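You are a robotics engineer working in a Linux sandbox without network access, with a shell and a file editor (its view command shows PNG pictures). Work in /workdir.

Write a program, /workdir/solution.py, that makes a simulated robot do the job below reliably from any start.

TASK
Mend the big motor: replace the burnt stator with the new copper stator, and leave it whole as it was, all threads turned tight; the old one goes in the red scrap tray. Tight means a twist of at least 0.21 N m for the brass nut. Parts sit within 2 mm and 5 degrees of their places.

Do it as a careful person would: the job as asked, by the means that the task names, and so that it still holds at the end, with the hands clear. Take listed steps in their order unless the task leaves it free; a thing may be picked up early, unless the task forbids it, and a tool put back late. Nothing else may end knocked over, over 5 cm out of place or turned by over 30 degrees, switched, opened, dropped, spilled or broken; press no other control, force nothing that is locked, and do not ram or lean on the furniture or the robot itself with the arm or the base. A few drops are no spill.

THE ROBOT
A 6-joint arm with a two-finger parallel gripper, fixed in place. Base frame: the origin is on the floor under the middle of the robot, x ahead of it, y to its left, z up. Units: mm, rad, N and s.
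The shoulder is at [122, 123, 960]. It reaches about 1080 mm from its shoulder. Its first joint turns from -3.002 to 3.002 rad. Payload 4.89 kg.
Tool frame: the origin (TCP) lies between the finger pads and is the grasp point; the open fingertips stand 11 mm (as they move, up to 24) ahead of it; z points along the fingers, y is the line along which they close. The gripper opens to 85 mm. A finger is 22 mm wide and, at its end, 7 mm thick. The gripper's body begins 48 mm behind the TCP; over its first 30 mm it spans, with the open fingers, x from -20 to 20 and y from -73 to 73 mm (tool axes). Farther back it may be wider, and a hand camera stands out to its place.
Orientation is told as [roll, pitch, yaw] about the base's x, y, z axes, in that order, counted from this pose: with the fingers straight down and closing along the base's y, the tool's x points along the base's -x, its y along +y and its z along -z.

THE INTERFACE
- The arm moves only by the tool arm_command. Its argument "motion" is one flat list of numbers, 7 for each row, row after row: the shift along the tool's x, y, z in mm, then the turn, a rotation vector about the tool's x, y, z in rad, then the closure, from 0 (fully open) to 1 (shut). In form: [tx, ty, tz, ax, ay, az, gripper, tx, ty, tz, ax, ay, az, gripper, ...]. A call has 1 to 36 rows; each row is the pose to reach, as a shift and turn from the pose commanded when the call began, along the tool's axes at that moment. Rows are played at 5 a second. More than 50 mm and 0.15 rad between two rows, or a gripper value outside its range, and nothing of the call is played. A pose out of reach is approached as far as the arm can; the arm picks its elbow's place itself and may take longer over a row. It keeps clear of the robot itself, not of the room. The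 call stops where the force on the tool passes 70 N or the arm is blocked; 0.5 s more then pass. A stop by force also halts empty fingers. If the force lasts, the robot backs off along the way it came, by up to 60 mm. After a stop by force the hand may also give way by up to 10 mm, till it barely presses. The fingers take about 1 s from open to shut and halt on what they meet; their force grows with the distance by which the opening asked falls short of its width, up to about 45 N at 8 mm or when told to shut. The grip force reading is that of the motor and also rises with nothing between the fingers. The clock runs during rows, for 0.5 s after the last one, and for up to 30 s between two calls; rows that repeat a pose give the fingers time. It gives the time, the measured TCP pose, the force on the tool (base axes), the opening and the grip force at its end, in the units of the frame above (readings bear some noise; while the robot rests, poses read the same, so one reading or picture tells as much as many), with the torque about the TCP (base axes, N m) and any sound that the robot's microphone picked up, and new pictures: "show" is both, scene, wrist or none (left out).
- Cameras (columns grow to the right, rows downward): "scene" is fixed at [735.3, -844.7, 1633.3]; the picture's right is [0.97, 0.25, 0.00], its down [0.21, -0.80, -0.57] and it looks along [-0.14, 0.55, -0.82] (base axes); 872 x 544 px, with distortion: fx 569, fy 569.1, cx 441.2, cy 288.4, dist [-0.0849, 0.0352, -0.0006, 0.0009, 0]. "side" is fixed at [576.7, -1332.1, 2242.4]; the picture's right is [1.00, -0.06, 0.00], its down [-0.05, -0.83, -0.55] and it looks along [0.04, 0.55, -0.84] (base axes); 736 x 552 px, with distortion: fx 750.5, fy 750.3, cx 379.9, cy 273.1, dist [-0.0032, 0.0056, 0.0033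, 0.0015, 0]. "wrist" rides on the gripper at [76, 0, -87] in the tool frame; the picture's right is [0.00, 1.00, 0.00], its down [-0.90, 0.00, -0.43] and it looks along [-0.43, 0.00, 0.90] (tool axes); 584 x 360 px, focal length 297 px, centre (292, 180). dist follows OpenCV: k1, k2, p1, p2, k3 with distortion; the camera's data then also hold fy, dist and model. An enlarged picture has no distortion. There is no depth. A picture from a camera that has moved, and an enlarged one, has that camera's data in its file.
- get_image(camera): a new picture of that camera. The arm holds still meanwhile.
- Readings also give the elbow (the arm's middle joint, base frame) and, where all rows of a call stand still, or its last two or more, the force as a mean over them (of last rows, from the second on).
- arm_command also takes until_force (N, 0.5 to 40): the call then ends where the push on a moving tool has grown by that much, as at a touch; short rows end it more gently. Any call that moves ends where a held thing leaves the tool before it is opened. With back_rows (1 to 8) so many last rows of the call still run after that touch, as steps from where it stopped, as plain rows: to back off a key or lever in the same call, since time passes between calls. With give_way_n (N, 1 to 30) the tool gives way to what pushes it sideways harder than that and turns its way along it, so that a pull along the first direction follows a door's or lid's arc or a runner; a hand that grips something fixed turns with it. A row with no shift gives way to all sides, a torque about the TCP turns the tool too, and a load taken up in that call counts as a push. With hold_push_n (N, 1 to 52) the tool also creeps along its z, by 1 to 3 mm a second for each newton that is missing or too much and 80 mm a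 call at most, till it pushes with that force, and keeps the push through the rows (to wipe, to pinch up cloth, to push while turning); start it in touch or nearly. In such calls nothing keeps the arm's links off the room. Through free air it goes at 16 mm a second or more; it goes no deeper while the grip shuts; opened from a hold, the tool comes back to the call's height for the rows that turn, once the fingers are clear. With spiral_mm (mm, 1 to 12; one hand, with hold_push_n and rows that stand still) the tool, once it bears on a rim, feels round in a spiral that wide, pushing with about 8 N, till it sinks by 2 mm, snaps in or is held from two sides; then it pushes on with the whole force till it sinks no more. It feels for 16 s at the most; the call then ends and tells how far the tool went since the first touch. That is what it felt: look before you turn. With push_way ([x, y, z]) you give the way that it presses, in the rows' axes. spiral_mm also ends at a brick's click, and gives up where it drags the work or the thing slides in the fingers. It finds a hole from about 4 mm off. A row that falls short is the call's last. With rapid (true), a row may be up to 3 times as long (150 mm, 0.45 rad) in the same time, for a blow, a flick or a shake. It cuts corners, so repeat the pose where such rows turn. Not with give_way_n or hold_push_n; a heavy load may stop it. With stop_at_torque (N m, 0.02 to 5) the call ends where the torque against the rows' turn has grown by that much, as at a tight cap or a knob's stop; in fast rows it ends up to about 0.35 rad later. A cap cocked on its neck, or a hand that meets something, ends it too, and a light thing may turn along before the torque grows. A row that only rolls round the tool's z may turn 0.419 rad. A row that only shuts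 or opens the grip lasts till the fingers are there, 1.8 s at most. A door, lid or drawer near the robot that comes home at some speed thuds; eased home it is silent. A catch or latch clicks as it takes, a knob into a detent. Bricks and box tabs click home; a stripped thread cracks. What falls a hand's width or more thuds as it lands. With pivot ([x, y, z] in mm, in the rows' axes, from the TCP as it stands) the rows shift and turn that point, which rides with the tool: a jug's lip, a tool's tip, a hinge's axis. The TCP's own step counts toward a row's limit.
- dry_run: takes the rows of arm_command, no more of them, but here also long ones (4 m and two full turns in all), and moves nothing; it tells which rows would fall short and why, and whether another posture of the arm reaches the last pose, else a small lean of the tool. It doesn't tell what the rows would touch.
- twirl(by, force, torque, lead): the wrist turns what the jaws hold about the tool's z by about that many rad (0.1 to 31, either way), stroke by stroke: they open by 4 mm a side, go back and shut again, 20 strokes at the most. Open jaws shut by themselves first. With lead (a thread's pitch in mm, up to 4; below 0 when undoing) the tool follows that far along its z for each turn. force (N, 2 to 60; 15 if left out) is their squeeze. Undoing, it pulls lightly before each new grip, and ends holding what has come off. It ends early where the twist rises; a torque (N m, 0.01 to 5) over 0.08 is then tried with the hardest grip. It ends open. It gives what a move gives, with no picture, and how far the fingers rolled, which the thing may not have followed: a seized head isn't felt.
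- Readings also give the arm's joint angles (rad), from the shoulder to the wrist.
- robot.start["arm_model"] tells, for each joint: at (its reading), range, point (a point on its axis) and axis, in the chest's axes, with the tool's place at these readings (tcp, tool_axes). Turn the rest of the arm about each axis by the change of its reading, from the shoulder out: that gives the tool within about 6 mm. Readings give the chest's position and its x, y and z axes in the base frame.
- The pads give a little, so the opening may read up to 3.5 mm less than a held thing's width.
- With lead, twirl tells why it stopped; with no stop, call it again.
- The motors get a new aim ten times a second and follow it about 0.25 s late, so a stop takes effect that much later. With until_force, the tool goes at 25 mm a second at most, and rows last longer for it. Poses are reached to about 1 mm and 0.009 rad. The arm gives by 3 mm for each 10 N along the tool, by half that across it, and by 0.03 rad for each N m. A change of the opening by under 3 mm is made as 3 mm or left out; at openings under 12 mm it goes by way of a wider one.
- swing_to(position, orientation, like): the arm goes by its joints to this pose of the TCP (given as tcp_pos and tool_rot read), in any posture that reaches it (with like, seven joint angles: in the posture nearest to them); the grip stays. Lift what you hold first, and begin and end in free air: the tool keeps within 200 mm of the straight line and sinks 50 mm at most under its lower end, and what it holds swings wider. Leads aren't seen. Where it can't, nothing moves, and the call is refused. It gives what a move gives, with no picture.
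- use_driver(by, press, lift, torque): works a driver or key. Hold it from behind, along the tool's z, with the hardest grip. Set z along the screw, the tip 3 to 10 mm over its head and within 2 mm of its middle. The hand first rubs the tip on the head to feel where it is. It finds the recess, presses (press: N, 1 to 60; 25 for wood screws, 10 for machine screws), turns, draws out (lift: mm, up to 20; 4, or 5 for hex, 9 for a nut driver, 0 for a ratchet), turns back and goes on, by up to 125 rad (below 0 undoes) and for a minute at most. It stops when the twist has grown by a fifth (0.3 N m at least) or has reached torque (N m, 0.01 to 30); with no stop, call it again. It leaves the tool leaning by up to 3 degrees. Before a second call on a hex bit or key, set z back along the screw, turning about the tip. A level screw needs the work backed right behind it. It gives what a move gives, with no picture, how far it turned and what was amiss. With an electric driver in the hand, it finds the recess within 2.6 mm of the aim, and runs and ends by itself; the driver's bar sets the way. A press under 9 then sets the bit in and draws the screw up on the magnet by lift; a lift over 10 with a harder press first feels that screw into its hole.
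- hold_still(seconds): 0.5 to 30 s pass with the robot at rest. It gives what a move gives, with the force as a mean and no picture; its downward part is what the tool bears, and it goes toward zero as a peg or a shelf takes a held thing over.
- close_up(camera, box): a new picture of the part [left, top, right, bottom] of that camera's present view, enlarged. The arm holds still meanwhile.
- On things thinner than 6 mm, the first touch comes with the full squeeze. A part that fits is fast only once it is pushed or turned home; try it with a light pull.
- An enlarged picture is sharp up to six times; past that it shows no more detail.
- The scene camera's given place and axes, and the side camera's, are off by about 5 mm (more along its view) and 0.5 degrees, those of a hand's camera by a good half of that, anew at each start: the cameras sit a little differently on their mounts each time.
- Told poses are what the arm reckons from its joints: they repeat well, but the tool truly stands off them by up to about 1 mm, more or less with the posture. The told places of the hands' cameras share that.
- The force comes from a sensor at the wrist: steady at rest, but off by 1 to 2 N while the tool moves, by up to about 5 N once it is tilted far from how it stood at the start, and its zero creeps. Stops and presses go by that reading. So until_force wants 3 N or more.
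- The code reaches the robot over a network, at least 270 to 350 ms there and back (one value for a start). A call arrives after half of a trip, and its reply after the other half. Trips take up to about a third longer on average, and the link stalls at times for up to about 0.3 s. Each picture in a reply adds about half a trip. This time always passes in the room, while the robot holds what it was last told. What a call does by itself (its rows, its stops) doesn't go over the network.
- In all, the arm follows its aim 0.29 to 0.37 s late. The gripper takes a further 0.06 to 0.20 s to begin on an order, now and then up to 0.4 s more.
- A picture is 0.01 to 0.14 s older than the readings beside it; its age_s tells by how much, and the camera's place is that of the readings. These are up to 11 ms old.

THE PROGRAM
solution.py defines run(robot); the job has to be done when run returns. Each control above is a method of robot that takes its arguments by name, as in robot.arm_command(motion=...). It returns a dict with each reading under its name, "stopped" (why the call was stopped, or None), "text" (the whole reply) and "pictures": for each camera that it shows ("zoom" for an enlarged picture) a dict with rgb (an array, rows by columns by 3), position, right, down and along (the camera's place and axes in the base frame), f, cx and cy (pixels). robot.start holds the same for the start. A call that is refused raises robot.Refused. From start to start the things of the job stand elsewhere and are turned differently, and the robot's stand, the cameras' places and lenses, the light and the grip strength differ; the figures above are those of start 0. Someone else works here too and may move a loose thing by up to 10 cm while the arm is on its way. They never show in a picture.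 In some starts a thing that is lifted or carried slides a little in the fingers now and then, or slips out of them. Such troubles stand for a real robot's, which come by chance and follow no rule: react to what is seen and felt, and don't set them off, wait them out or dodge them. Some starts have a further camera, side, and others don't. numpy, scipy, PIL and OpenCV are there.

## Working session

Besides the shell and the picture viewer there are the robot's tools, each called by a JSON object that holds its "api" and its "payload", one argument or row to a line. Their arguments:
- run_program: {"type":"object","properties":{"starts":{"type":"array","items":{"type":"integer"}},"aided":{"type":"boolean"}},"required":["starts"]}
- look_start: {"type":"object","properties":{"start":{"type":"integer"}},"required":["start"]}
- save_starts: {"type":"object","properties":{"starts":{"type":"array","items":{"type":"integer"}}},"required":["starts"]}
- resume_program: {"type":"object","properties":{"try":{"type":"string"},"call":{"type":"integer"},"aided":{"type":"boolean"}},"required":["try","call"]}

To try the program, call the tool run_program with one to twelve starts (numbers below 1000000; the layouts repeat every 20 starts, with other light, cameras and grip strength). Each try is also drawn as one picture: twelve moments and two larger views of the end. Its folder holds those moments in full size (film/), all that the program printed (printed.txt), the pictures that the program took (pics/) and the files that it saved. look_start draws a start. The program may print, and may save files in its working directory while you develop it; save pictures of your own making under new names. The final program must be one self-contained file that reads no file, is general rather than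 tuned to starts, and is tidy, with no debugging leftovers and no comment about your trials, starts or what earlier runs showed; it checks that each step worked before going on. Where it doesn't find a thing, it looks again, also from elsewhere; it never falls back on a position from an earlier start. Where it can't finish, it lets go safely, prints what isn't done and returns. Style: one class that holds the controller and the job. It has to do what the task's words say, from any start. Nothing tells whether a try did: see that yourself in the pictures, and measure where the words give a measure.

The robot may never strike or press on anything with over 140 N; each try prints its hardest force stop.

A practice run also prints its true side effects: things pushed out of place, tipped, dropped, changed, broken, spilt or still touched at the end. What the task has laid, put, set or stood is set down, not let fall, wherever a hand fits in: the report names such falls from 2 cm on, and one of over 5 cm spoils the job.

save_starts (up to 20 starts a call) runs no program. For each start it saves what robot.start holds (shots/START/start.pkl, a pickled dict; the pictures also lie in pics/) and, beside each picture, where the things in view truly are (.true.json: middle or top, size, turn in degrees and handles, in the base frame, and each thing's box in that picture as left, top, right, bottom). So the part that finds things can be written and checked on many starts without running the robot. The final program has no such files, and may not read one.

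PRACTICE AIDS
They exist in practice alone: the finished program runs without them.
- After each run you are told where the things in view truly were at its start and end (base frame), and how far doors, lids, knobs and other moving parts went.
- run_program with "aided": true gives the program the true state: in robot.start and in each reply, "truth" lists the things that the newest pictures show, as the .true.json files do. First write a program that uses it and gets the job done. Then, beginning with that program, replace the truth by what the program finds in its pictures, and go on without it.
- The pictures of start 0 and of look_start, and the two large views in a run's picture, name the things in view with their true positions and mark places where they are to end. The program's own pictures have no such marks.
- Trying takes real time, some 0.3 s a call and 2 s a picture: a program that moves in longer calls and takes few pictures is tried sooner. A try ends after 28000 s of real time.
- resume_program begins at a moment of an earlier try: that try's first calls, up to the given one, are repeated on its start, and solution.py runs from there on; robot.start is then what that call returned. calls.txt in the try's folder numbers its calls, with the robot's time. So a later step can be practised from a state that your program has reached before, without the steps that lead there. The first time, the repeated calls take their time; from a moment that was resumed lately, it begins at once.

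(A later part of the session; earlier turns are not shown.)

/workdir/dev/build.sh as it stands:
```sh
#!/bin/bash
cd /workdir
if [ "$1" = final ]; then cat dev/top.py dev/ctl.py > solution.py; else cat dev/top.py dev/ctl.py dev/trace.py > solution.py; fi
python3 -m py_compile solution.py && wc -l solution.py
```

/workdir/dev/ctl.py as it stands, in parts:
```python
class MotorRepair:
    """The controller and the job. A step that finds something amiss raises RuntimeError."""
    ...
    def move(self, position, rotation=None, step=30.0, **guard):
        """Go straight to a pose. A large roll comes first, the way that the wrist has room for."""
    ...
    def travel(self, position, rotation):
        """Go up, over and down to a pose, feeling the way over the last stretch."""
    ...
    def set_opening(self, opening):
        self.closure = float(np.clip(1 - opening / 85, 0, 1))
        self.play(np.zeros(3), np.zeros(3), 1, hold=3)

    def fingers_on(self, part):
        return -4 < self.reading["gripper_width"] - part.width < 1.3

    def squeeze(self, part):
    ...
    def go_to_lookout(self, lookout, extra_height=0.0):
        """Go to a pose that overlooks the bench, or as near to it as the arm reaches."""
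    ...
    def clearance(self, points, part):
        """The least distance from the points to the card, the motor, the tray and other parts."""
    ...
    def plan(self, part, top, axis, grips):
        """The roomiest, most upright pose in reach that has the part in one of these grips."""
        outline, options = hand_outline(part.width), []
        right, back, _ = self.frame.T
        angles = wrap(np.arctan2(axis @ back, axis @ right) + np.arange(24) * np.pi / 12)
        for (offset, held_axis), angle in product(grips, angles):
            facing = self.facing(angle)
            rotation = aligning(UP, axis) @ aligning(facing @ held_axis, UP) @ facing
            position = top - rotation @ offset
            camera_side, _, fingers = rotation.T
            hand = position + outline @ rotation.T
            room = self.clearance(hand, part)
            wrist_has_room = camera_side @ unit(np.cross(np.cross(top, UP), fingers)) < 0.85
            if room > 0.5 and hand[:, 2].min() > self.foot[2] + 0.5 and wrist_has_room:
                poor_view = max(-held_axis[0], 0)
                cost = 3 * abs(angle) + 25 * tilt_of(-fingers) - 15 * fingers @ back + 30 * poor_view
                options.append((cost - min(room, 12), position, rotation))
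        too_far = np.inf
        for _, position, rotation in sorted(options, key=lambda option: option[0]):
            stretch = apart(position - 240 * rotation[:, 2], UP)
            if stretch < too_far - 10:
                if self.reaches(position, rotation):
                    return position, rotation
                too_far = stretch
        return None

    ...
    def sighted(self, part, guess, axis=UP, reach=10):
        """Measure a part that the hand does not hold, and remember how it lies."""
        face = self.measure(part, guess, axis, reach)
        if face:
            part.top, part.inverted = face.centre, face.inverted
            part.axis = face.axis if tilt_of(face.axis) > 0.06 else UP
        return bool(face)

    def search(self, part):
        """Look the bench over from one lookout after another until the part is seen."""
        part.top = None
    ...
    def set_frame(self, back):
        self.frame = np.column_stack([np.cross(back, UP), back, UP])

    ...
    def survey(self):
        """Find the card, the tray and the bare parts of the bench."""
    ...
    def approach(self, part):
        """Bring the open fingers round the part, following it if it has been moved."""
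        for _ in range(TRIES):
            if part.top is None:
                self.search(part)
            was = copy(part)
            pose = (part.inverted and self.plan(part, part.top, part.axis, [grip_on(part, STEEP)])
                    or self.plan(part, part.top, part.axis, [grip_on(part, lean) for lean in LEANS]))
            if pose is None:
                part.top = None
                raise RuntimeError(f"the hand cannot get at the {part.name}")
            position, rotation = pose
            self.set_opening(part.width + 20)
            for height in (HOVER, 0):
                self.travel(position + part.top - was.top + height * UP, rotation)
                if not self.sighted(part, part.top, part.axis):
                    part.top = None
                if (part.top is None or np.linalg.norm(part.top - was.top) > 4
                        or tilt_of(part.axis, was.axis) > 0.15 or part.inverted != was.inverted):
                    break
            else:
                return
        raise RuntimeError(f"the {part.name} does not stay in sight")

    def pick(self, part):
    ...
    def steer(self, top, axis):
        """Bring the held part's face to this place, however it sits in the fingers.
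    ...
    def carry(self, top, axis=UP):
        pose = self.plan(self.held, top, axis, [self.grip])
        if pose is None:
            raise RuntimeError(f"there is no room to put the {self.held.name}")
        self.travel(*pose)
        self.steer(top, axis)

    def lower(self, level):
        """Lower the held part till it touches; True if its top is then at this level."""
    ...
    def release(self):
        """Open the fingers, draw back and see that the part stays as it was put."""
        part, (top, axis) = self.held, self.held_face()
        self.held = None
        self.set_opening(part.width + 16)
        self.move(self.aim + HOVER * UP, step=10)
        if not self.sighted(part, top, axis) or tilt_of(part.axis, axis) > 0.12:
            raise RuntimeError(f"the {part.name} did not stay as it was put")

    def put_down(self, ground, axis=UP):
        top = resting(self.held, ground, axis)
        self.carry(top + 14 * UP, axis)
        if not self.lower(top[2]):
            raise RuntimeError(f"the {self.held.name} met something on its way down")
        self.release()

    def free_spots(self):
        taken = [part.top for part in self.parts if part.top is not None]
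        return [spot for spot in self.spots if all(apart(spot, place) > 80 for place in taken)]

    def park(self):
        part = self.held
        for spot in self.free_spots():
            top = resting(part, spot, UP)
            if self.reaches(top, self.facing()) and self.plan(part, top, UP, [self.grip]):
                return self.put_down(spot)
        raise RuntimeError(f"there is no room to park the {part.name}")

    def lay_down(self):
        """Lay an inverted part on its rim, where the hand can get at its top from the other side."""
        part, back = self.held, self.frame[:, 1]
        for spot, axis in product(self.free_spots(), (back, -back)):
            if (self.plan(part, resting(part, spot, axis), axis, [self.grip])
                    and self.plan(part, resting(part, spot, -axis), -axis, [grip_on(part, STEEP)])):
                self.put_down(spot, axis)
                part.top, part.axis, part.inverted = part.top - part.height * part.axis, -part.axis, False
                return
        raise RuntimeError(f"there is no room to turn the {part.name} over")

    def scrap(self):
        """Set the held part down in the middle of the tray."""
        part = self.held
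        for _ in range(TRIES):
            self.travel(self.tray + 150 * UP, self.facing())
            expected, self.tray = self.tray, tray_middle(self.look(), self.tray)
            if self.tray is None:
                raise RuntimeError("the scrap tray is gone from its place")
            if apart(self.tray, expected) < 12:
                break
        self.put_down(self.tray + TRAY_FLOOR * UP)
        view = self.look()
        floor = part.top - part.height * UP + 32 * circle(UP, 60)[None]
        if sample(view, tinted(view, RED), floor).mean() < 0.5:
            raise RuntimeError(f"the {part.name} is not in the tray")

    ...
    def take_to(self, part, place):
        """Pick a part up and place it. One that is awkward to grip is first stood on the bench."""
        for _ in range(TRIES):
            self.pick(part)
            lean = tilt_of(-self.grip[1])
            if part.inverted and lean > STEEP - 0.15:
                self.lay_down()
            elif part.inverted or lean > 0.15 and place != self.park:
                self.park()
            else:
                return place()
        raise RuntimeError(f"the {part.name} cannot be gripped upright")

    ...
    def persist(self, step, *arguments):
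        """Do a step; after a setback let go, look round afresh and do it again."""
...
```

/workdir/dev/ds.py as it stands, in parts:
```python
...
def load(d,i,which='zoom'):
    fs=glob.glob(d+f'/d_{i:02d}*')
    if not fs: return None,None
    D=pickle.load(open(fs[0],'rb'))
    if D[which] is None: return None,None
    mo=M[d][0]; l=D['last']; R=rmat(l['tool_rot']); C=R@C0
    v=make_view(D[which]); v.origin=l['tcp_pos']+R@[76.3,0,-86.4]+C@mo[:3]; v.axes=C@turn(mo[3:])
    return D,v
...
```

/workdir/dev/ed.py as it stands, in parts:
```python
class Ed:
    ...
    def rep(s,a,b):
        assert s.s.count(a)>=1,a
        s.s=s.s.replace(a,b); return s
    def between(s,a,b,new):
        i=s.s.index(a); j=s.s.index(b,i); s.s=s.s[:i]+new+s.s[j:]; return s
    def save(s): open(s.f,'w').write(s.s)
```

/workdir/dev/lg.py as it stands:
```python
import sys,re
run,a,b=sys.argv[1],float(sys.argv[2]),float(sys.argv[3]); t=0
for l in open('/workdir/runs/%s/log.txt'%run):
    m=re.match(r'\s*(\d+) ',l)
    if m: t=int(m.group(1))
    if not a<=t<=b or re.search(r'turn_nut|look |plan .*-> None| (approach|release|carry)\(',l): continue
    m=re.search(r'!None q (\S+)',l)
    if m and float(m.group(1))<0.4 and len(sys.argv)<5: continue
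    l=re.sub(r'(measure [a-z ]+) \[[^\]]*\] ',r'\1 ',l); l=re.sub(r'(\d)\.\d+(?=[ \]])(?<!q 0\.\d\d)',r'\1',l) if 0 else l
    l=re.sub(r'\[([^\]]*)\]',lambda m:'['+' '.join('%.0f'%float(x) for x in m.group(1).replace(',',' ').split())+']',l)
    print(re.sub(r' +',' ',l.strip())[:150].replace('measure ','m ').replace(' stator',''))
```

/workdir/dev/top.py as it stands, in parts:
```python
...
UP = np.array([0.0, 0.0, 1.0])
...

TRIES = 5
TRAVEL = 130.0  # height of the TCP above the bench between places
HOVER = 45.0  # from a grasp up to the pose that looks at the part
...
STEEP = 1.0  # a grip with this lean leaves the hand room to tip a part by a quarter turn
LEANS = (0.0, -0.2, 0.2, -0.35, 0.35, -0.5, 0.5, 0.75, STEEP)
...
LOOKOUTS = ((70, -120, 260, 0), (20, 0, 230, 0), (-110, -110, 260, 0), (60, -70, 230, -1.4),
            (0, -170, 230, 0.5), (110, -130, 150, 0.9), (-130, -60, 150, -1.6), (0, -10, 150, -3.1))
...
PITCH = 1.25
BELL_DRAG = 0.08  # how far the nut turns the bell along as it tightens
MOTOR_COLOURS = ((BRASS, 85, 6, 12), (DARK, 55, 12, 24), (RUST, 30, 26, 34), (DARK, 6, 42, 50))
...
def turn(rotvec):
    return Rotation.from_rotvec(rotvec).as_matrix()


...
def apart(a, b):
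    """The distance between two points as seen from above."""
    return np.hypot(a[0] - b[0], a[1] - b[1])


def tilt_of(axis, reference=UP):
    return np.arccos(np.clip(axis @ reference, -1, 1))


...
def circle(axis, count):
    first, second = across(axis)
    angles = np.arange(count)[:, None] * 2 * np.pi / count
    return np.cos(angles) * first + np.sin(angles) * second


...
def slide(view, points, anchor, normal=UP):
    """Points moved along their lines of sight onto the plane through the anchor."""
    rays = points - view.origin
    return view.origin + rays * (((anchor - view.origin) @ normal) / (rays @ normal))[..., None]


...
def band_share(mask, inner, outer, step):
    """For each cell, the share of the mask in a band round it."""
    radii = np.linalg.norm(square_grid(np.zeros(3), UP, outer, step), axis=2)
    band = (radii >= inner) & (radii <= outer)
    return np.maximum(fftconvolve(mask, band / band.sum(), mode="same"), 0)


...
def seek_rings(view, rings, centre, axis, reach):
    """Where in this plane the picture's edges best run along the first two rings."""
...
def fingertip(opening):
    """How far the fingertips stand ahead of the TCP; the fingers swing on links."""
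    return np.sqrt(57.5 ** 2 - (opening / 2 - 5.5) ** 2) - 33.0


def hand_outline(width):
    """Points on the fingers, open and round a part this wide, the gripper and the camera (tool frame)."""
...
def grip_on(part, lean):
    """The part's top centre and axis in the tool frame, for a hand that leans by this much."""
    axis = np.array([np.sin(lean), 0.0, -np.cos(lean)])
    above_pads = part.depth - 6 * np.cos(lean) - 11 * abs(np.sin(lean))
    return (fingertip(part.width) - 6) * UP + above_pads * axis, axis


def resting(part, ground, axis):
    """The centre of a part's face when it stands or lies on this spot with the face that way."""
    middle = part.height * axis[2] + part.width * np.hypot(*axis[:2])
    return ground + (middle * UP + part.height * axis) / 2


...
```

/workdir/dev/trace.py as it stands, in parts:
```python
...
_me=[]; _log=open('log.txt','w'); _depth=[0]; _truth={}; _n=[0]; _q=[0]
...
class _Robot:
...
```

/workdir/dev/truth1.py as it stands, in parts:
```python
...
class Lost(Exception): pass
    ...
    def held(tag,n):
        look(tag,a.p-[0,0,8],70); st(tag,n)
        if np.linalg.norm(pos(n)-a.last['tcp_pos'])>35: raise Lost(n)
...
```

```bash
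cd /workdir/dev; cat ed.py; python3 - <<'E'
import re
t=open('top.py').read()
t=t.replace("TRIES = 5\n","TRIES = 8\n").replace("BELL_DRAG = 0.08","BELL_DRAG = 0.04")
open('top.py','w').write(t)
c=open('ctl.py').read()
old='''            part.top, part.inverted = face.centre, face.inverted
            part.axis = face.axis if tilt_of(face.axis) > 0.06 else UP
'''
new='''            part.top, part.inverted = face.centre, face.inverted
            part.axis = face.axis if tilt_of(face.axis) > 0.06 else UP
            lowest = resting(part, self.foot, part.axis)
            if part.top[2] < lowest[2]:  # depth is what a picture tells worst
                part.top = slide(face.view, part.top, lowest)
'''
assert old in c
open('ctl.py','w').write(c.replace(old,new))
E
./build.sh; python3 -m pyflakes ../solution.py 2>&1 | head; awk 'length>110' top.py ctl.py
```

```text
class Ed:
    def __init__(s,f): s.f='/workdir/dev/'+f; s.s=open(s.f).read()
    def rep(s,a,b):
        assert s.s.count(a)>=1,a
        s.s=s.s.replace(a,b); return s
    def between(s,a,b,new):
        i=s.s.index(a); j=s.s.index(b,i); s.s=s.s[:i]+new+s.s[j:]; return s
    def save(s): open(s.f,'w').write(s.s)
1049 solution.py
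python3.13: No module named pyflakes
            guesses = sorted((seek_rings(view, rings, *pose, reach) for pose in poses), key=lambda guess: -guess[0])
    score = band_share(mask, 0.4 * radius, 0.9 * radius, 2.0) - band_share(mask, 1.5 * radius, 2 * radius, 2.0)
```

{"api": "run_program", "payload": {
  "starts": [300,301,302,303,304,305,306,307,308,309,310,311]
}}

```text
start 300: the program ran to its end; ended at 556 s after 281 calls; force stops 0; side effects: none; picture: runs/026_start300/film.png
truly, at the start (base frame, mm): copper stator middle [716.0, -549.0, 751.0], turned -61.0 degrees; large motor bell middle [679.0, -438.0, 795.0], turned -45.0 degrees; brass nut middle [679.0, -438.0, 818.0], turned -45.0 degrees; burnt stator middle [679.0, -438.0, 790.0], turned -45.0 degrees; red scrap tray top [566.0, -311.0, 744.0], turned -45.0 degrees; red scrap tray middle [566.0, -311.0, 752.0], turned -45.0 degrees
truly, at the end (base frame, mm): copper stator middle [679.0, -439.0, 790.0], turned -75.0 degrees; large motor bell middle [679.0, -438.0, 795.0], turned -44.0 degrees; brass nut middle [679.0, -438.0, 818.0], turned -56.0 degrees; burnt stator middle [564.0, -310.0, 755.0], turned -45.0 degrees; red scrap tray top [566.0, -311.0, 744.0], turned -45.0 degrees; red banana plug middle [886.0, -681.0, 746.0], turned -45.0 degrees; red scrap tray middle [566.0, -311.0, 752.0], turned -45.0 degrees; red test lead middle [852.0, -760.0, 743.0]; leaflet middle [850.0, -291.0, 873.0], turned -45.0 degrees; red banana plug middle [930.0, -725.0, 746.0], turned -45.0 degrees
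The motor has its copper stator, the nut is tight and the burnt stator is in the tray.

start 301: the program ran to its end; ended at 660 s after 340 calls; force stops 0; side effects: none; picture: runs/026_start301/film.png
truly, at the start (base frame, mm): copper stator middle [862.0, -586.0, 751.0], turned 5.0 degrees; large motor bell middle [750.0, -438.0, 795.0], turned -45.0 degrees; brass nut middle [750.0, -438.0, 818.0], turned -45.0 degrees; burnt stator middle [750.0, -438.0, 790.0], turned -45.0 degrees; red scrap tray top [636.0, -311.0, 744.0], turned -45.0 degrees
truly, at the end (base frame, mm): copper stator middle [749.0, -438.0, 790.0], turned 15.0 degrees; large motor bell middle [750.0, -438.0, 795.0], turned -45.0 degrees; brass nut middle [750.0, -438.0, 818.0], turned -52.0 degrees; burnt stator middle [634.0, -312.0, 755.0], turned -40.0 degrees; red scrap tray top [636.0, -311.0, 744.0], turned -45.0 degrees; red banana plug middle [957.0, -681.0, 746.0], turned -45.0 degrees; red scrap tray middle [636.0, -311.0, 752.0], turned -45.0 degrees; leaflet middle [925.0, -303.0, 873.0], turned -45.0 degrees; red test lead middle [922.0, -760.0, 743.0]; red banana plug middle [1001.0, -725.0, 746.0], turned -45.0 degrees
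SLIP copper stator [178. -35. 115.]
Setback: the copper stator slipped out of the fingers.
The motor has its copper stator, the nut is tight and the burnt stator is in the tray.

start 302: the program ran to its end; ended at 637 s after 310 calls; force stops 0; side effects: none; picture: runs/026_start302/film.png
truly, at the start (base frame, mm): copper stator middle [690.0, -488.0, 751.0], turned -131.0 degrees; large motor bell middle [643.0, -544.0, 795.0], turned -45.0 degrees; brass nut middle [643.0, -544.0, 818.0], turned -45.0 degrees; burnt stator middle [643.0, -544.0, 790.0], turned -45.0 degrees; red scrap tray top [530.0, -417.0, 744.0], turned -45.0 degrees
truly, at the end (base frame, mm): copper stator middle [644.0, -544.0, 790.0], turned -135.0 degrees; large motor bell middle [643.0, -544.0, 795.0], turned -45.0 degrees; brass nut middle [643.0, -544.0, 818.0], turned -54.0 degrees; burnt stator middle [529.0, -419.0, 755.0], turned -45.0 degrees; red scrap tray top [530.0, -417.0, 744.0], turned -45.0 degrees; red banana plug middle [851.0, -787.0, 746.0], turned -45.0 degrees; red scrap tray middle [530.0, -417.0, 752.0], turned -45.0 degrees; leaflet middle [782.0, -386.0, 873.0], turned -46.0 degrees; red test lead middle [816.0, -866.0, 743.0]; red banana plug middle [894.0, -831.0, 746.0], turned -45.0 degrees
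SLIP nut [ -87. -100.   41.]
Setback: the nut slipped out of the fingers.
The motor has its copper stator, the nut is tight and the burnt stator is in the tray.

start 303: the program ran to its end; ended at 561 s after 280 calls; force stops 0; side effects: none; picture: runs/026_start303/film.png
truly, at the start (base frame, mm): copper stator middle [619.0, -471.0, 751.0], turned -126.0 degrees; large motor bell middle [643.0, -332.0, 795.0], turned -45.0 degrees; brass nut middle [643.0, -332.0, 818.0], turned -45.0 degrees; burnt stator middle [643.0, -332.0, 790.0], turned -45.0 degrees; red scrap tray top [530.0, -205.0, 744.0], turned -45.0 degrees; red scrap tray middle [530.0, -205.0, 752.0], turned -45.0 degrees; leaflet middle [758.0, -185.0, 873.0], turned -46.0 degrees; door lever middle [573.0, 236.0, 1021.0], turned to -0.0 degrees (shut 0.0, open 40.0)
truly, at the end (base frame, mm): copper stator middle [644.0, -332.0, 790.0], turned -135.0 degrees; large motor bell middle [643.0, -332.0, 795.0], turned -47.0 degrees; brass nut middle [643.0, -332.0, 818.0], turned -55.0 degrees; burnt stator middle [529.0, -204.0, 755.0], turned -45.0 degrees; red scrap tray top [530.0, -205.0, 744.0], turned -45.0 degrees; leaflet middle [758.0, -185.0, 873.0], turned -46.0 degrees; red banana plug middle [851.0, -575.0, 746.0], turned -45.0 degrees; red scrap tray middle [530.0, -205.0, 752.0], turned -45.0 degrees; red test lead middle [816.0, -654.0, 743.0]; red banana plug middle [894.0, -619.0, 746.0], turned -45.0 degrees
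truly, parts that move: door lever turns from 0 (shut) to 40 (open) degrees: -0 at the start, -0 to -0 on the way, -0 at the end
The motor has its copper stator, the nut is tight and the burnt stator is in the tray.

start 304: the program ran to its end; ended at 622 s after 296 calls; force stops 0; side effects: none; picture: runs/026_start304/film.png
truly, at the start (base frame, mm): copper stator middle [494.0, -495.0, 751.0], turned 38.0 degrees; large motor bell middle [608.0, -368.0, 795.0], turned -45.0 degrees; brass nut middle [608.0, -368.0, 818.0], turned -45.0 degrees; burnt stator middle [608.0, -368.0, 790.0], turned -45.0 degrees; red scrap tray top [495.0, -240.0, 744.0], turned -45.0 degrees; door lever middle [538.0, 200.0, 1021.0], turned to -0.0 degrees (shut 0.0, open 40.0); door middle [334.0, 404.0, 999.0], turned to 0.0 degrees (shut 0.0, open 100.0); red scrap tray middle [495.0, -240.0, 752.0], turned -45.0 degrees
truly, at the end (base frame, mm): copper stator middle [608.0, -368.0, 790.0], turned 46.0 degrees; large motor bell middle [608.0, -368.0, 795.0], turned -45.0 degrees; brass nut middle [608.0, -368.0, 818.0], turned -48.0 degrees; burnt stator middle [494.0, -240.0, 755.0], turned -45.0 degrees; red scrap tray top [495.0, -240.0, 744.0], turned -45.0 degrees; red banana plug middle [815.0, -610.0, 746.0], turned -45.0 degrees; red scrap tray middle [495.0, -240.0, 752.0], turned -45.0 degrees; leaflet middle [762.0, -222.0, 873.0], turned -40.0 degrees; red test lead middle [781.0, -689.0, 743.0]; red banana plug middle [859.0, -654.0, 746.0], turned -45.0 degrees; black banana plug middle [896.0, -691.0, 746.0], turned -45.0 degrees
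truly, parts that move: door lever turns from 0 (shut) to 40 (open) degrees: -0 at the start, -0 to -0 on the way, -0 at the end; door turns from 0 (shut) to 100 (open) degrees: 0 at the start, 0 to 0 on the way, 0 at the end
The motor has its copper stator, the nut is tight and the burnt stator is in the tray.

start 305: the program ran to its end; ended at 563 s after 280 calls; force stops 0; side effects: none; picture: runs/026_start305/film.png
truly, at the start (base frame, mm): copper stator middle [613.0, -427.0, 751.0], turned -105.0 degrees; large motor bell middle [679.0, -297.0, 795.0], turned -45.0 degrees; brass nut middle [679.0, -297.0, 818.0], turned -45.0 degrees; burnt stator middle [679.0, -297.0, 790.0], turned -45.0 degrees; red scrap tray top [566.0, -170.0, 744.0], turned -45.0 degrees; red scrap tray middle [566.0, -170.0, 752.0], turned -45.0 degrees; door lever middle [609.0, 271.0, 1021.0], turned to -0.0 degrees (shut 0.0, open 40.0); leaflet middle [829.0, -148.0, 873.0], turned -49.0 degrees
truly, at the end (base frame, mm): copper stator middle [679.0, -297.0, 790.0], turned -104.0 degrees; large motor bell middle [679.0, -297.0, 795.0], turned -45.0 degrees; brass nut middle [679.0, -297.0, 818.0], turned -55.0 degrees; burnt stator middle [563.0, -173.0, 755.0], turned -45.0 degrees; red scrap tray top [566.0, -170.0, 744.0], turned -45.0 degrees; red banana plug middle [886.0, -540.0, 746.0], turned -45.0 degrees; red scrap tray middle [566.0, -170.0, 752.0], turned -45.0 degrees; leaflet middle [829.0, -148.0, 873.0], turned -49.0 degrees; red test lead middle [852.0, -618.0, 743.0]; red banana plug middle [930.0, -583.0, 746.0], turned -45.0 degrees
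truly, parts that move: door lever turns from 0 (shut) to 40 (open) degrees: -0 at the start, -0 to -0 on the way, -0 at the end
The motor has its copper stator, the nut is tight and the burnt stator is in the tray.

start 306: the program ran to its end; ended at 473 s after 287 calls; force stops 0; side effects: none; picture: runs/026_start306/film.png
truly, at the start (base frame, mm): copper stator middle [862.0, -578.0, 751.0], turned 92.0 degrees; large motor bell middle [750.0, -438.0, 795.0], turned -45.0 degrees; brass nut middle [750.0, -438.0, 818.0], turned -45.0 degrees; burnt stator middle [750.0, -438.0, 790.0], turned -45.0 degrees; red scrap tray top [636.0, -311.0, 744.0], turned -45.0 degrees; door lever middle [679.0, 130.0, 1021.0], turned to -0.0 degrees (shut 0.0, open 40.0); red scrap tray middle [636.0, -311.0, 752.0], turned -45.0 degrees
truly, at the end (base frame, mm): copper stator middle [750.0, -439.0, 790.0], turned 105.0 degrees; large motor bell middle [586.0, -436.0, 765.0], turned -126.0 degrees; brass nut middle [620.0, -447.0, 747.0], turned 6.0 degrees; burnt stator middle [636.0, -313.0, 755.0], turned -45.0 degrees; red scrap tray top [636.0, -311.0, 744.0], turned -45.0 degrees; red banana plug middle [957.0, -681.0, 746.0], turned -45.0 degrees; red scrap tray middle [636.0, -311.0, 752.0], turned -45.0 degrees; red test lead middle [922.0, -760.0, 743.0]; leaflet middle [914.0, -289.0, 873.0], turned -44.0 degrees; red banana plug middle [1001.0, -725.0, 746.0], turned -45.0 degrees
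truly, parts that move: door lever turns from 0 (shut) to 40 (open) degrees: -0 at the start, -0 to -0 on the way, -0 at the end
SLIP bell [   5. -126.  131.]
Setback: the bell slipped out of the fingers.
Setback: the hand cannot get at the bell.
Setback: the hand cannot get at the bell.
Setback: the hand cannot get at the bell.
Setback: the hand cannot get at the bell.
Setback: the hand cannot get at the bell.
Setback: the hand cannot get at the bell.
Setback: the hand cannot get at the bell.
Stopped: too many setbacks. Not done: fit the bell; fit and tighten the nut; draw the hand clear.

start 307: the program ran to its end; ended at 592 s after 307 calls; force stops 0; side effects: none; picture: runs/026_start307/film.png
truly, at the start (base frame, mm): copper stator middle [861.0, -460.0, 751.0], turned -112.0 degrees; large motor bell middle [750.0, -368.0, 795.0], turned -45.0 degrees; brass nut middle [750.0, -368.0, 818.0], turned -45.0 degrees; burnt stator middle [750.0, -368.0, 790.0], turned -45.0 degrees; red scrap tray top [636.0, -240.0, 744.0], turned -45.0 degrees; door lever middle [679.0, 200.0, 1021.0], turned to -0.0 degrees (shut 0.0, open 40.0); door middle [475.0, 404.0, 999.0], turned to 0.0 degrees (shut 0.0, open 100.0)
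truly, at the end (base frame, mm): copper stator middle [750.0, -368.0, 790.0], turned -104.0 degrees; large motor bell middle [750.0, -368.0, 795.0], turned -44.0 degrees; brass nut middle [750.0, -368.0, 818.0], turned -54.0 degrees; burnt stator middle [636.0, -240.0, 755.0], turned -45.0 degrees; red scrap tray top [636.0, -240.0, 744.0], turned -45.0 degrees; leaflet middle [895.0, -235.0, 873.0], turned -41.0 degrees; red banana plug middle [957.0, -610.0, 746.0], turned -45.0 degrees; red scrap tray middle [636.0, -240.0, 752.0], turned -45.0 degrees; red test lead middle [922.0, -689.0, 743.0]; red banana plug middle [1001.0, -654.0, 746.0], turned -45.0 degrees
truly, parts that move: door lever turns from 0 (shut) to 40 (open) degrees: -0 at the start, -0 to -0 on the way, -0 at the end; door turns from 0 (shut) to 100 (open) degrees: 0 at the start, 0 to 0 on the way, 0 at the end
The motor has its copper stator, the nut is tight and the burnt stator is in the tray.

start 308: the program ran to its end; ended at 583 s after 282 calls; force stops 0; side effects: none; picture: runs/026_start308/film.png
truly, at the start (base frame, mm): copper stator middle [721.0, -547.0, 751.0], turned 60.0 degrees; large motor bell middle [643.0, -474.0, 795.0], turned -45.0 degrees; brass nut middle [643.0, -474.0, 818.0], turned -45.0 degrees; burnt stator middle [643.0, -474.0, 790.0], turned -45.0 degrees; red scrap tray top [530.0, -346.0, 744.0], turned -45.0 degrees; red scrap tray middle [530.0, -346.0, 752.0], turned -45.0 degrees
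truly, at the end (base frame, mm): copper stator middle [644.0, -474.0, 790.0], turned 45.0 degrees; large motor bell middle [643.0, -474.0, 795.0], turned -45.0 degrees; brass nut middle [643.0, -474.0, 818.0], turned -40.0 degrees; burnt stator middle [532.0, -346.0, 755.0], turned -45.0 degrees; red scrap tray top [530.0, -347.0, 744.0], turned -45.0 degrees; red banana plug middle [851.0, -716.0, 746.0], turned -45.0 degrees; red scrap tray middle [530.0, -347.0, 752.0], turned -45.0 degrees; leaflet middle [814.0, -339.0, 873.0], turned -49.0 degrees; red test lead middle [816.0, -795.0, 743.0]; red banana plug middle [894.0, -760.0, 746.0], turned -45.0 degrees
The motor has its copper stator, the nut is tight and the burnt stator is in the tray.

start 309: the program ran to its end; ended at 597 s after 295 calls; force stops 0; side effects: none; picture: runs/026_start309/film.png
truly, at the start (base frame, mm): copper stator middle [672.0, -552.0, 751.0], turned 124.0 degrees; large motor bell middle [608.0, -438.0, 795.0], turned -45.0 degrees; brass nut middle [608.0, -438.0, 818.0], turned -45.0 degrees; burnt stator middle [608.0, -438.0, 790.0], turned -45.0 degrees; red scrap tray top [495.0, -311.0, 744.0], turned -45.0 degrees; door lever middle [538.0, 130.0, 1021.0], turned to -0.0 degrees (shut 0.0, open 40.0); door middle [334.0, 334.0, 999.0], turned to 0.0 degrees (shut 0.0, open 100.0)
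truly, at the end (base frame, mm): copper stator middle [608.0, -439.0, 790.0], turned 106.0 degrees; large motor bell middle [608.0, -438.0, 795.0], turned -41.0 degrees; brass nut middle [608.0, -438.0, 818.0], turned -46.0 degrees; burnt stator middle [494.0, -313.0, 755.0], turned -45.0 degrees; red scrap tray top [495.0, -311.0, 744.0], turned -45.0 degrees; red banana plug middle [815.0, -681.0, 746.0], turned -45.0 degrees; red scrap tray middle [495.0, -311.0, 752.0], turned -45.0 degrees; leaflet middle [804.0, -324.0, 873.0], turned -46.0 degrees; red test lead middle [781.0, -760.0, 743.0]; red banana plug middle [859.0, -725.0, 746.0], turned -45.0 degrees
truly, parts that move: door lever turns from 0 (shut) to 40 (open) degrees: -0 at the start, -0 to -0 on the way, -0 at the end; door turns from 0 (shut) to 100 (open) degrees: 0 at the start, 0 to 0 on the way, 0 at the end
The motor has its copper stator, the nut is tight and the burnt stator is in the tray.

start 310: the program ran to its end; ended at 658 s after 345 calls; force stops 0; side effects: none; picture: runs/026_start310/film.png
truly, at the start (base frame, mm): copper stator middle [736.0, -475.0, 751.0], turned 109.0 degrees; large motor bell middle [643.0, -403.0, 795.0], turned -45.0 degrees; brass nut middle [643.0, -403.0, 818.0], turned -45.0 degrees; burnt stator middle [643.0, -403.0, 790.0], turned -45.0 degrees; red scrap tray top [530.0, -276.0, 744.0], turned -45.0 degrees; red scrap tray middle [530.0, -276.0, 752.0], turned -45.0 degrees; leaflet middle [803.0, -262.0, 873.0], turned -44.0 degrees
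truly, at the end (base frame, mm): copper stator middle [644.0, -403.0, 790.0], turned 104.0 degrees; large motor bell middle [643.0, -403.0, 795.0], turned -50.0 degrees; brass nut middle [643.0, -403.0, 818.0], turned -58.0 degrees; burnt stator middle [529.0, -277.0, 755.0], turned -40.0 degrees; red scrap tray top [530.0, -276.0, 744.0], turned -45.0 degrees; red banana plug middle [851.0, -646.0, 746.0], turned -45.0 degrees; red scrap tray middle [530.0, -276.0, 752.0], turned -45.0 degrees; leaflet middle [803.0, -262.0, 873.0], turned -44.0 degrees; red test lead middle [816.0, -724.0, 743.0]; red banana plug middle [894.0, -689.0, 746.0], turned -45.0 degrees
SLIP nut [ -0.  -0. 130.]
Setback: the nut slipped out of the fingers.
SLIP bell [   9. -112.  116.]
Setback: the bell slipped out of the fingers.
SLIP bell [  -1. -114.  130.]
Setback: the bell slipped out of the fingers.
The motor has its copper stator, the nut is tight and the burnt stator is in the tray.

start 311: the program ran to its end; ended at 581 s after 279 calls; force stops 0; side effects: none; picture: runs/026_start311/film.png
truly, at the start (base frame, mm): copper stator middle [663.0, -557.0, 751.0], turned 136.0 degrees; large motor bell middle [643.0, -403.0, 795.0], turned -45.0 degrees; brass nut middle [643.0, -403.0, 818.0], turned -45.0 degrees; burnt stator middle [643.0, -403.0, 790.0], turned -45.0 degrees; red scrap tray top [530.0, -276.0, 744.0], turned -45.0 degrees
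truly, at the end (base frame, mm): copper stator middle [644.0, -403.0, 790.0], turned 135.0 degrees; large motor bell middle [643.0, -403.0, 795.0], turned -46.0 degrees; brass nut middle [643.0, -403.0, 818.0], turned -46.0 degrees; burnt stator middle [531.0, -275.0, 755.0], turned -45.0 degrees; red scrap tray top [530.0, -276.0, 744.0], turned -45.0 degrees; red banana plug middle [851.0, -646.0, 746.0], turned -45.0 degrees; red scrap tray middle [530.0, -276.0, 752.0], turned -45.0 degrees; leaflet middle [793.0, -255.0, 873.0], turned -47.0 degrees; red test lead middle [816.0, -724.0, 743.0]; red banana plug middle [894.0, -689.0, 746.0], turned -45.0 degrees
The motor has its copper stator, the nut is tight and the burnt stator is in the tray.
```

```bash
cd /workdir; grep -n 'SLIP' runs/026_start306/log.txt; python3 dev/lg.py 026_start306 355 400; grep 'calibrate ->\|survey ->' runs/026_start306/log.txt | head -3
```

```text
119:  !SLIP at [   5. -126.  131.]
362 m bell -> [664 -531 772] q 0.97 tilt 0.3 z41
365 m bell -> [664 -531 772] q 0.97 tilt 0.3 z42
368 squeeze(bell) -> None w 50.0 gf 37.5 F [0 -0 1] T 0.04 j6 -1.67 z 771.0
!SLIP at [5 -126 131]
!STOP 370.2 stopped in row 7: the held thing left the tool; the commanded pose is now the measured one 36.8
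!RAISE pick the bell slipped out of the fingers
370 let_go()
373 survey()
375 survey -> None tray [638 -311 741] card 130.00 spots 60
375 pick(bell)
375 search(bell)
377 m bell -> [600 -444 763] q 0.74 tilt 89.7 z46
!RAISE approach the hand cannot get at the bell
!RAISE pick the hand cannot get at the bell
377 let_go()
388 survey()
389 survey -> None tray [638 -311 741] card 130.00 spots 60
389 pick(bell)
389 search(bell)
392 m bell -> !None q 0.44 z49
392 m bell -> [600 -444 763] q 0.77 tilt 89.9 z50
!RAISE approach the hand cannot get at the bell
!RAISE pick the hand cannot get at the bell
392 let_go()
 51 calibrate -> None foot [ 749.99 -438.95  741.06] eye [ 77.13   0.1  -91.6 ] frame -45.3
 59 survey -> None tray [ 639.99 -310.95  741.06] card 133.00 spots 60
 375 survey -> None tray [ 637.99 -310.95  741.06] card 130.00 spots 60
```

View /workdir/runs/026_start306/film.png

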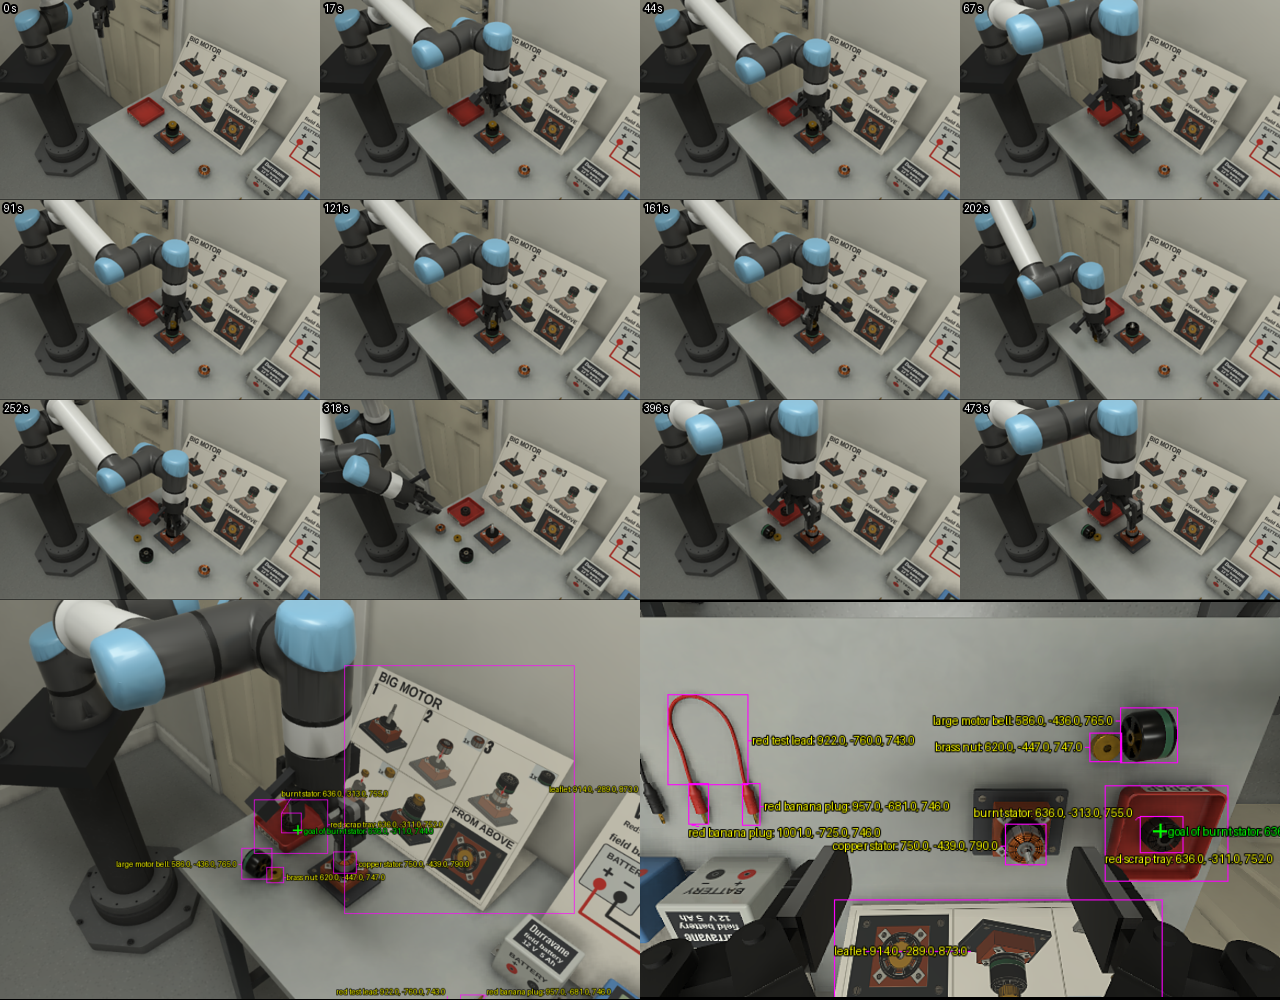

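```bash
cd /workdir/dev; cp top.py top_v2.py; cp ctl.py ctl_v2.py; python3 - <<'E'
from ed import Ed
t=Ed('top.py')
t.rep('''def resting(part, ground, axis):''','''def span(part, axis):
    """The part's size between the fingers, given its axis in the tool frame."""
    return part.height if abs(axis[1]) > 0.7 else part.width


def side_grips(part):
    """Grips square to the part's axis, on its rim or its faces, for a lying part that is hemmed in."""
    return [((fingertip(span(part, axis)) - 6) * UP + part.height / 2 * axis, axis) for axis in circle(UP, 4)]


def sideways(axis):
    """Whether a part with this axis in the tool frame is in a side grip, where its face does not show."""
    return axis[2] > -0.3


def resting(part, ground, axis):''')
t.rep('''            guesses = sorted((seek_rings(view, rings, *pose, reach) for pose in poses), key=lambda guess: -guess[0])
''','''            guesses = [seek_rings(view, rings, *pose, reach) for pose in poses]
            guesses.sort(key=lambda guess: -guess[0])
''')
t.rep('''    score = band_share(mask, 0.4 * radius, 0.9 * radius, 2.0) - band_share(mask, 1.5 * radius, 2 * radius, 2.0)
''','''    score = band_share(mask, 0.4 * radius, 0.9 * radius, 2) - band_share(mask, 1.5 * radius, 2 * radius, 2)
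''')
t.save()
c=Ed('ctl.py')
c.rep('''        return -4 < self.reading["gripper_width"] - part.width < 1.3
''','''        axis = self.grip[1] if self.held else self.rotation.T @ part.axis
        return -4 < self.reading["gripper_width"] - span(part, axis) < 1.3
''')
c.rep('''        outline, options = hand_outline(part.width), []
''','''        outlines, options = {size: hand_outline(size) for size in (part.width, part.height)}, []
''')
c.rep('''            hand = position + outline @ rotation.T
''','''            hand = position + outlines[span(part, held_axis)] @ rotation.T
''')
c.rep('''[grip_on(part, lean) for lean in LEANS]))
''','''[grip_on(part, lean) for lean in LEANS])
                    or self.plan(part, part.top, part.axis, side_grips(part)))
''')
c.rep('''            self.set_opening(part.width + 20)
''','''            self.set_opening(span(part, rotation.T @ part.axis) + 20)
            if sideways(rotation.T @ part.axis):
                return self.travel(position, rotation)
''')
c.rep('''        self.travel(*pose)
        self.steer(top, axis)
''','''        self.travel(*pose)
        if not sideways(self.grip[1]):
            self.steer(top, axis)
''')
c.rep('''        self.set_opening(part.width + 16)
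        self.move(self.aim + HOVER * UP, step=10)
        if not self.sighted(part, top, axis) or tilt_of(part.axis, axis) > 0.12:
''','''        self.set_opening(span(part, self.grip[1]) + 16)
        self.move(self.aim + HOVER * UP, step=10)
        if sideways(self.grip[1]):
            part.top, part.axis = top, axis
        elif not self.sighted(part, top, axis) or tilt_of(part.axis, axis) > 0.12:
''')
c.between('    def lay_down(self):','    def scrap(self):','''    def lay_down(self):
        """Lay the held part on its rim in the open, where the hand can get at its top."""
        part, back = self.held, self.frame[:, 1]
        for spot, axis in product(self.free_spots(), (back, -back)):
            top_axis = -axis if part.inverted else axis
            if (self.plan(part, resting(part, spot, axis), axis, [self.grip])
                    and self.plan(part, resting(part, spot, top_axis), top_axis, [grip_on(part, STEEP)])):
                self.put_down(spot, axis)
                if part.inverted:
                    part.top, part.axis, part.inverted = part.top - part.height * part.axis, -part.axis, False
                return
        raise RuntimeError(f"there is no room to turn the {part.name} over")

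''')
c.rep('''            if part.inverted and lean > STEEP - 0.15:
''','''            if sideways(self.grip[1]) or part.inverted and lean > STEEP - 0.15:
''')
c.save()
E
./build.sh; cat drop.py
```

```text
1074 solution.py


# ---- practice drops ----
_rng=np.random.default_rng(); _done=set(); _carry=MotorRepair.carry; _first=_rng.integers(0,3); _cnt=[0]
def _drop_carry(s,top,axis=UP):
    key=(s.held.name,apart(top,s.foot)<5)
    if key not in _done and tilt_of(-s.grip[1])<0.15 and not s.held.inverted:
        _done.add(key); _cnt[0]+=1
        if _cnt[0]>_first:
            part=s.held; away=unit(at_height((s.aim if key[1] else top)-s.foot,0)); r=_rng.uniform(8,50); away=turn(_rng.uniform(-2,2)*UP)@away
            s.rise(); s.move(s.foot+TRAVEL*UP+away*r,s.facing()); s.held=None
            s.set_opening(part.width+6); s.robot.hold_still(seconds=2); s.set_opening(85); s.move(s.aim+100*UP-60*s.frame[:,1]); s.look('scene'); s.look()
            t=_truth[_TN[part.name]]; print('DROP',part.name,np.round(away*r@s.frame)[:2],np.round((np.array(t['centre'])-s.foot)@s.frame),'tilt',t['tilt'])
            raise RuntimeError('practice drop')
    return _carry(s,top,axis)
MotorRepair.carry=_drop_carry
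_let=MotorRepair.let_go; _sb=[0]
_search=MotorRepair.search
def _search2(s,p):
    try: return _search(s,p)
    except RuntimeError: print('NOT FOUND'); raise SystemExit
MotorRepair.search=_search2
def print(*a,_p=print,**k):
    if 'file' in k or not str(a[0]).startswith('Setback: practice'): _p(*a,**k)
def run(robot):
    try: MotorRepair(_Robot(robot)).work()
    except SystemExit: pass
    except Exception:
        _w(_tb.format_exc()); print(_tb.format_exc()[-600:])
```

```bash
cd /workdir/dev; cat > lie.py <<'E'


# ---- practice: lay parts on their rims, then allow only side grips ----
_rng=np.random.default_rng(); _done=set(); _force={}; _carry=MotorRepair.carry; _plan=MotorRepair.plan; _ld=MotorRepair.lay_down
def _lie_carry(s,top,axis=UP):
    global LEANS
    part=s.held
    if part.name not in _done and tilt_of(-s.grip[1])<0.15 and not part.inverted:
        _done.add(part.name); s.park()
        keep=LEANS; LEANS=(STEEP,)
        try: s.pick(part)
        finally: LEANS=keep
        for _ in range(3000):
            spot=s.foot+s.frame@[_rng.uniform(-110,130),_rng.uniform(-130,110),0]; ax=turn(_rng.uniform(0,6.3)*UP)[:,0]
            t=resting(part,spot,ax); body=np.vstack([t-k*part.height*ax+part.width/2*circle(ax,16) for k in (0,.5,1)])
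            if 2<s.clearance(body,part)<25 and apart(spot,s.tray)>70 and _plan(s,part,t,ax,[s.grip]): break
        s.put_down(spot,ax); part.top=None; _force[part.name]=int(_rng.integers(0,2))
        print('LAID',part.name,np.round((spot-s.foot)@s.frame)[:2],np.round(ax@s.frame,1)[:2],['rim','face'][_force[part.name]])
        raise RuntimeError('practice')
    return _carry(s,top,axis)
def _lie_plan(s,part,top,axis,grips):
    if part.name in _force and s.held is None:
        if not sideways(grips[0][1]): return None
        return _plan(s,part,top,axis,grips[_force[part.name]::2]) or _plan(s,part,top,axis,grips)
    return _plan(s,part,top,axis,grips)
def _lie_ld(s):
    if s.held.name in _force: print(' took',np.round(s.grip[1],1),s.reading['gripper_width'])
    _force.pop(s.held.name,None); return _ld(s)
MotorRepair.carry=_lie_carry; MotorRepair.plan=_lie_plan; MotorRepair.lay_down=_lie_ld
def print(*a,_p=print,**k):
    if 'file' in k or not str(a[0]).startswith('Setback: practice'): _p(*a,**k)
E
echo ok
```

```text
ok
```

{"api": "run_program", "payload": {
  "starts": [306]
}}

```text
start 306: the program ran to its end; ended at 629 s after 325 calls; force stops 0; side effects: none; picture: runs/027_start306/film.png
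truly, at the start (base frame, mm): copper stator middle [862.0, -578.0, 751.0], turned 92.0 degrees; large motor bell middle [750.0, -438.0, 795.0], turned -45.0 degrees; brass nut middle [750.0, -438.0, 818.0], turned -45.0 degrees; burnt stator middle [750.0, -438.0, 790.0], turned -45.0 degrees; red scrap tray top [636.0, -311.0, 744.0], turned -45.0 degrees; door lever middle [679.0, 130.0, 1021.0], turned to -0.0 degrees (shut 0.0, open 40.0); red scrap tray middle [636.0, -311.0, 752.0], turned -45.0 degrees
truly, at the end (base frame, mm): copper stator middle [750.0, -438.0, 790.0], turned 135.0 degrees; large motor bell middle [750.0, -438.0, 795.0], turned -49.0 degrees; brass nut middle [750.0, -438.0, 818.0], turned -54.0 degrees; burnt stator middle [636.0, -312.0, 755.0], turned -45.0 degrees; red scrap tray top [636.0, -311.0, 744.0], turned -45.0 degrees; red banana plug middle [957.0, -681.0, 746.0], turned -45.0 degrees; red scrap tray middle [636.0, -311.0, 752.0], turned -45.0 degrees; red test lead middle [922.0, -760.0, 743.0]; leaflet middle [914.0, -289.0, 873.0], turned -44.0 degrees; red banana plug middle [1001.0, -725.0, 746.0], turned -45.0 degrees
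truly, parts that move: door lever turns from 0 (shut) to 40 (open) degrees: -0 at the start, -0 to -0 on the way, -0 at the end
The motor has its copper stator, the nut is tight and the burnt stator is in the tray.
```

```bash
cd /workdir; grep -n 'f4[3-6]' runs/026_start306/log.txt; awk '/37[0-7]\.[0-9]/' runs/026_start306/calls.txt | cut -c1-120; grep 'release\|-> \[' runs/026_start306/log.txt | grep -i 'nut\|burnt' | tail -8 | cut -c1-130
```

```text
124:  look wrist f43
129:    look wrist f44
216 370.2 s arm_command
217 372.7 s arm_command
218 373.0 s dry_run
219 375.1 s arm_command
220 375.4 s get_image
221 376.1 s dry_run
222 377.4 s arm_command
223 377.6 s get_image
   72 measure nut [ 749.99 -438.95  826.56] -> [ 750.27 -438.94  825.93] q 0.92 tilt 1.2 z19
   75 measure nut [ 750.27 -438.94  825.93] -> [ 749.88 -438.88  826.86] q 0.99 tilt 0.2 z20
   197 measure nut [ 621.97 -453.09  770.16] -> [ 621.69 -453.27  770.89] q 0.97 tilt 0.7 z21
   206 measure nut [ 621.69 -452.57  756.29] -> [ 621.55 -452.54  755.91] q 0.89 tilt 0.5 z22
   246 measure burnt stator [ 749.99 -438.95  802.06] -> [ 750.26 -438.86  801.38] q 0.99 tilt 0.0 z27
   249 measure burnt stator [ 750.26 -438.86  801.38] -> [ 750.24 -438.96  801.65] q 0.94 tilt 0.0 z28
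   261 measure burnt stator [ 636.32 -312.88  781.05] -> [ 636.51 -312.91  781.14] q 0.97 tilt 0.2 z30
   270 measure burnt stator [ 636.31 -313.11  766.64] -> [ 636.19 -313.08  766.55] q 0.98 tilt 0.3 z31
```

```bash
cd /workdir/dev; python3 - <<'E'
import pickle, numpy as np
d=pickle.load(open('../runs/026_start306/f_043.pkl','rb')); v=d['view']
open('res.py','w').write('''

def run(robot):
    m=MotorRepair(_Robot(robot)); _me.append(m)
    m.foot=np.array(%r); m.set_frame(turn(np.radians(44.7)*UP)[:,0])
    m.eye_offset=m.rotation.T@(np.array(%r)-m.position); m.eye_axes=m.rotation.T@np.array(%r)
    m.closure=1-m.reading['gripper_width']/85
    m.nut.top=np.array([621.55,-452.54,755.91]); m.burnt.top=np.array([636.19,-313.08,766.55]); m.copper.top=m.foot+61*UP
    m.survey(); m.persist(m.take_to,m.bell,m.mount); m.persist(m.fasten); m.go_to_lookout(LOOKOUTS[0])
'''%(d['foot'].tolist(),v.origin.tolist(),v.axes.tolist()))
E
cat top.py ctl.py trace.py res.py > ../solution.py
```

```text
(no output)
```

{"api": "resume_program", "payload": {
  "try": "026_start306",
  "call": 220
}}

```text
start 306: the program ran to its end; ended at 1900 s after 629 calls; force stops 0; side effects: none; picture: runs/028_start306/film.png
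truly, at the start (base frame, mm): copper stator middle [862.0, -578.0, 751.0], turned 92.0 degrees; large motor bell middle [750.0, -438.0, 795.0], turned -45.0 degrees; brass nut middle [750.0, -438.0, 818.0], turned -45.0 degrees; burnt stator middle [750.0, -438.0, 790.0], turned -45.0 degrees; red scrap tray top [636.0, -311.0, 744.0], turned -45.0 degrees; door lever middle [679.0, 130.0, 1021.0], turned to -0.0 degrees (shut 0.0, open 40.0); red scrap tray middle [636.0, -311.0, 752.0], turned -45.0 degrees
truly, at the end (base frame, mm): copper stator middle [750.0, -439.0, 790.0], turned 105.0 degrees; large motor bell middle [750.0, -438.0, 795.0], turned 79.0 degrees; brass nut middle [750.0, -438.0, 818.0], turned -66.0 degrees; burnt stator middle [636.0, -313.0, 755.0], turned -45.0 degrees; red scrap tray top [636.0, -311.0, 744.0], turned -45.0 degrees; red banana plug middle [957.0, -681.0, 746.0], turned -45.0 degrees; red scrap tray middle [636.0, -311.0, 752.0], turned -45.0 degrees; red test lead middle [922.0, -760.0, 743.0]; leaflet middle [914.0, -289.0, 873.0], turned -44.0 degrees; red banana plug middle [1001.0, -725.0, 746.0], turned -45.0 degrees
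truly, parts that move: door lever turns from 0 (shut) to 40 (open) degrees: -0 at the start, -0 to -0 on the way, -0 at the end
Setback: the bell is not in sight.
Setback: the bell is not in sight.
Setback: the bell is not in sight.
Setback: the bell is not in sight.
Setback: the bell is not in sight.
```

```bash
cd /workdir; python3 dev/lg.py 028_start306 370 520 all | head -70
```

```text
375 survey()
377 survey -> None tray [638 -311 741] card 130.00 spots 60
377 pick(bell)
377 search(bell)
380 m bell -> !None q 0.30 z2
380 m bell -> [600 -445 764] q 0.73 tilt 90.0 z3
380 plan bell -> ([588 -437 784],R) lean 0 yaw 54
398 squeeze(bell) -> None w 30.4 gf 38.9 F [1 -0 0] T 0.02 j6 -1.82 z 783.1
400 lay_down()
400 plan bell -> ([686 -533 783],R) lean 0 yaw -45
400 plan bell -> ([676 -543 779],R) lean 33 yaw 45
400 plan bell -> ([686 -533 797],R) lean 0 yaw -45
411 lower(766.06) -> True top [675 -544 766] F [1 -1 1]
416 pick(bell)
416 plan bell -> ([676 -543 779],R) lean 33 yaw 44
428 m bell -> !None q 0.21 z4
428 search(bell)
435 m bell -> !None q 0.40 z6
435 m bell -> !None q 0.24 z7
435 m bell -> !None q 0.24 z8
435 m bell -> !None q 0.31 z9
435 m bell -> !None q 0.20 z10
435 m bell -> !None q 0.13 z11
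462 m bell -> !None q 0.97 z13
462 m bell -> !None q 0.28 z14
462 m bell -> !None q 0.27 z15
462 m bell -> !None q 0.13 z16
462 m bell -> !None q 0.20 z17
462 m bell -> !None q 0.14 z18
488 m bell -> !None q 0.35 z20
488 m bell -> !None q 0.34 z21
488 m bell -> !None q 0.09 z22
488 m bell -> !None q 0.28 z23
488 m bell -> !None q 0.19 z24
488 m bell -> !None q 0.12 z25
515 m bell -> !None q 1.00 z27
515 m bell -> !None q 0.28 z28
515 m bell -> !None q 0.10 z29
515 m bell -> !None q 0.10 z30
515 m bell -> !None q 0.18 z31
515 m bell -> !None q 0.19 z32
```

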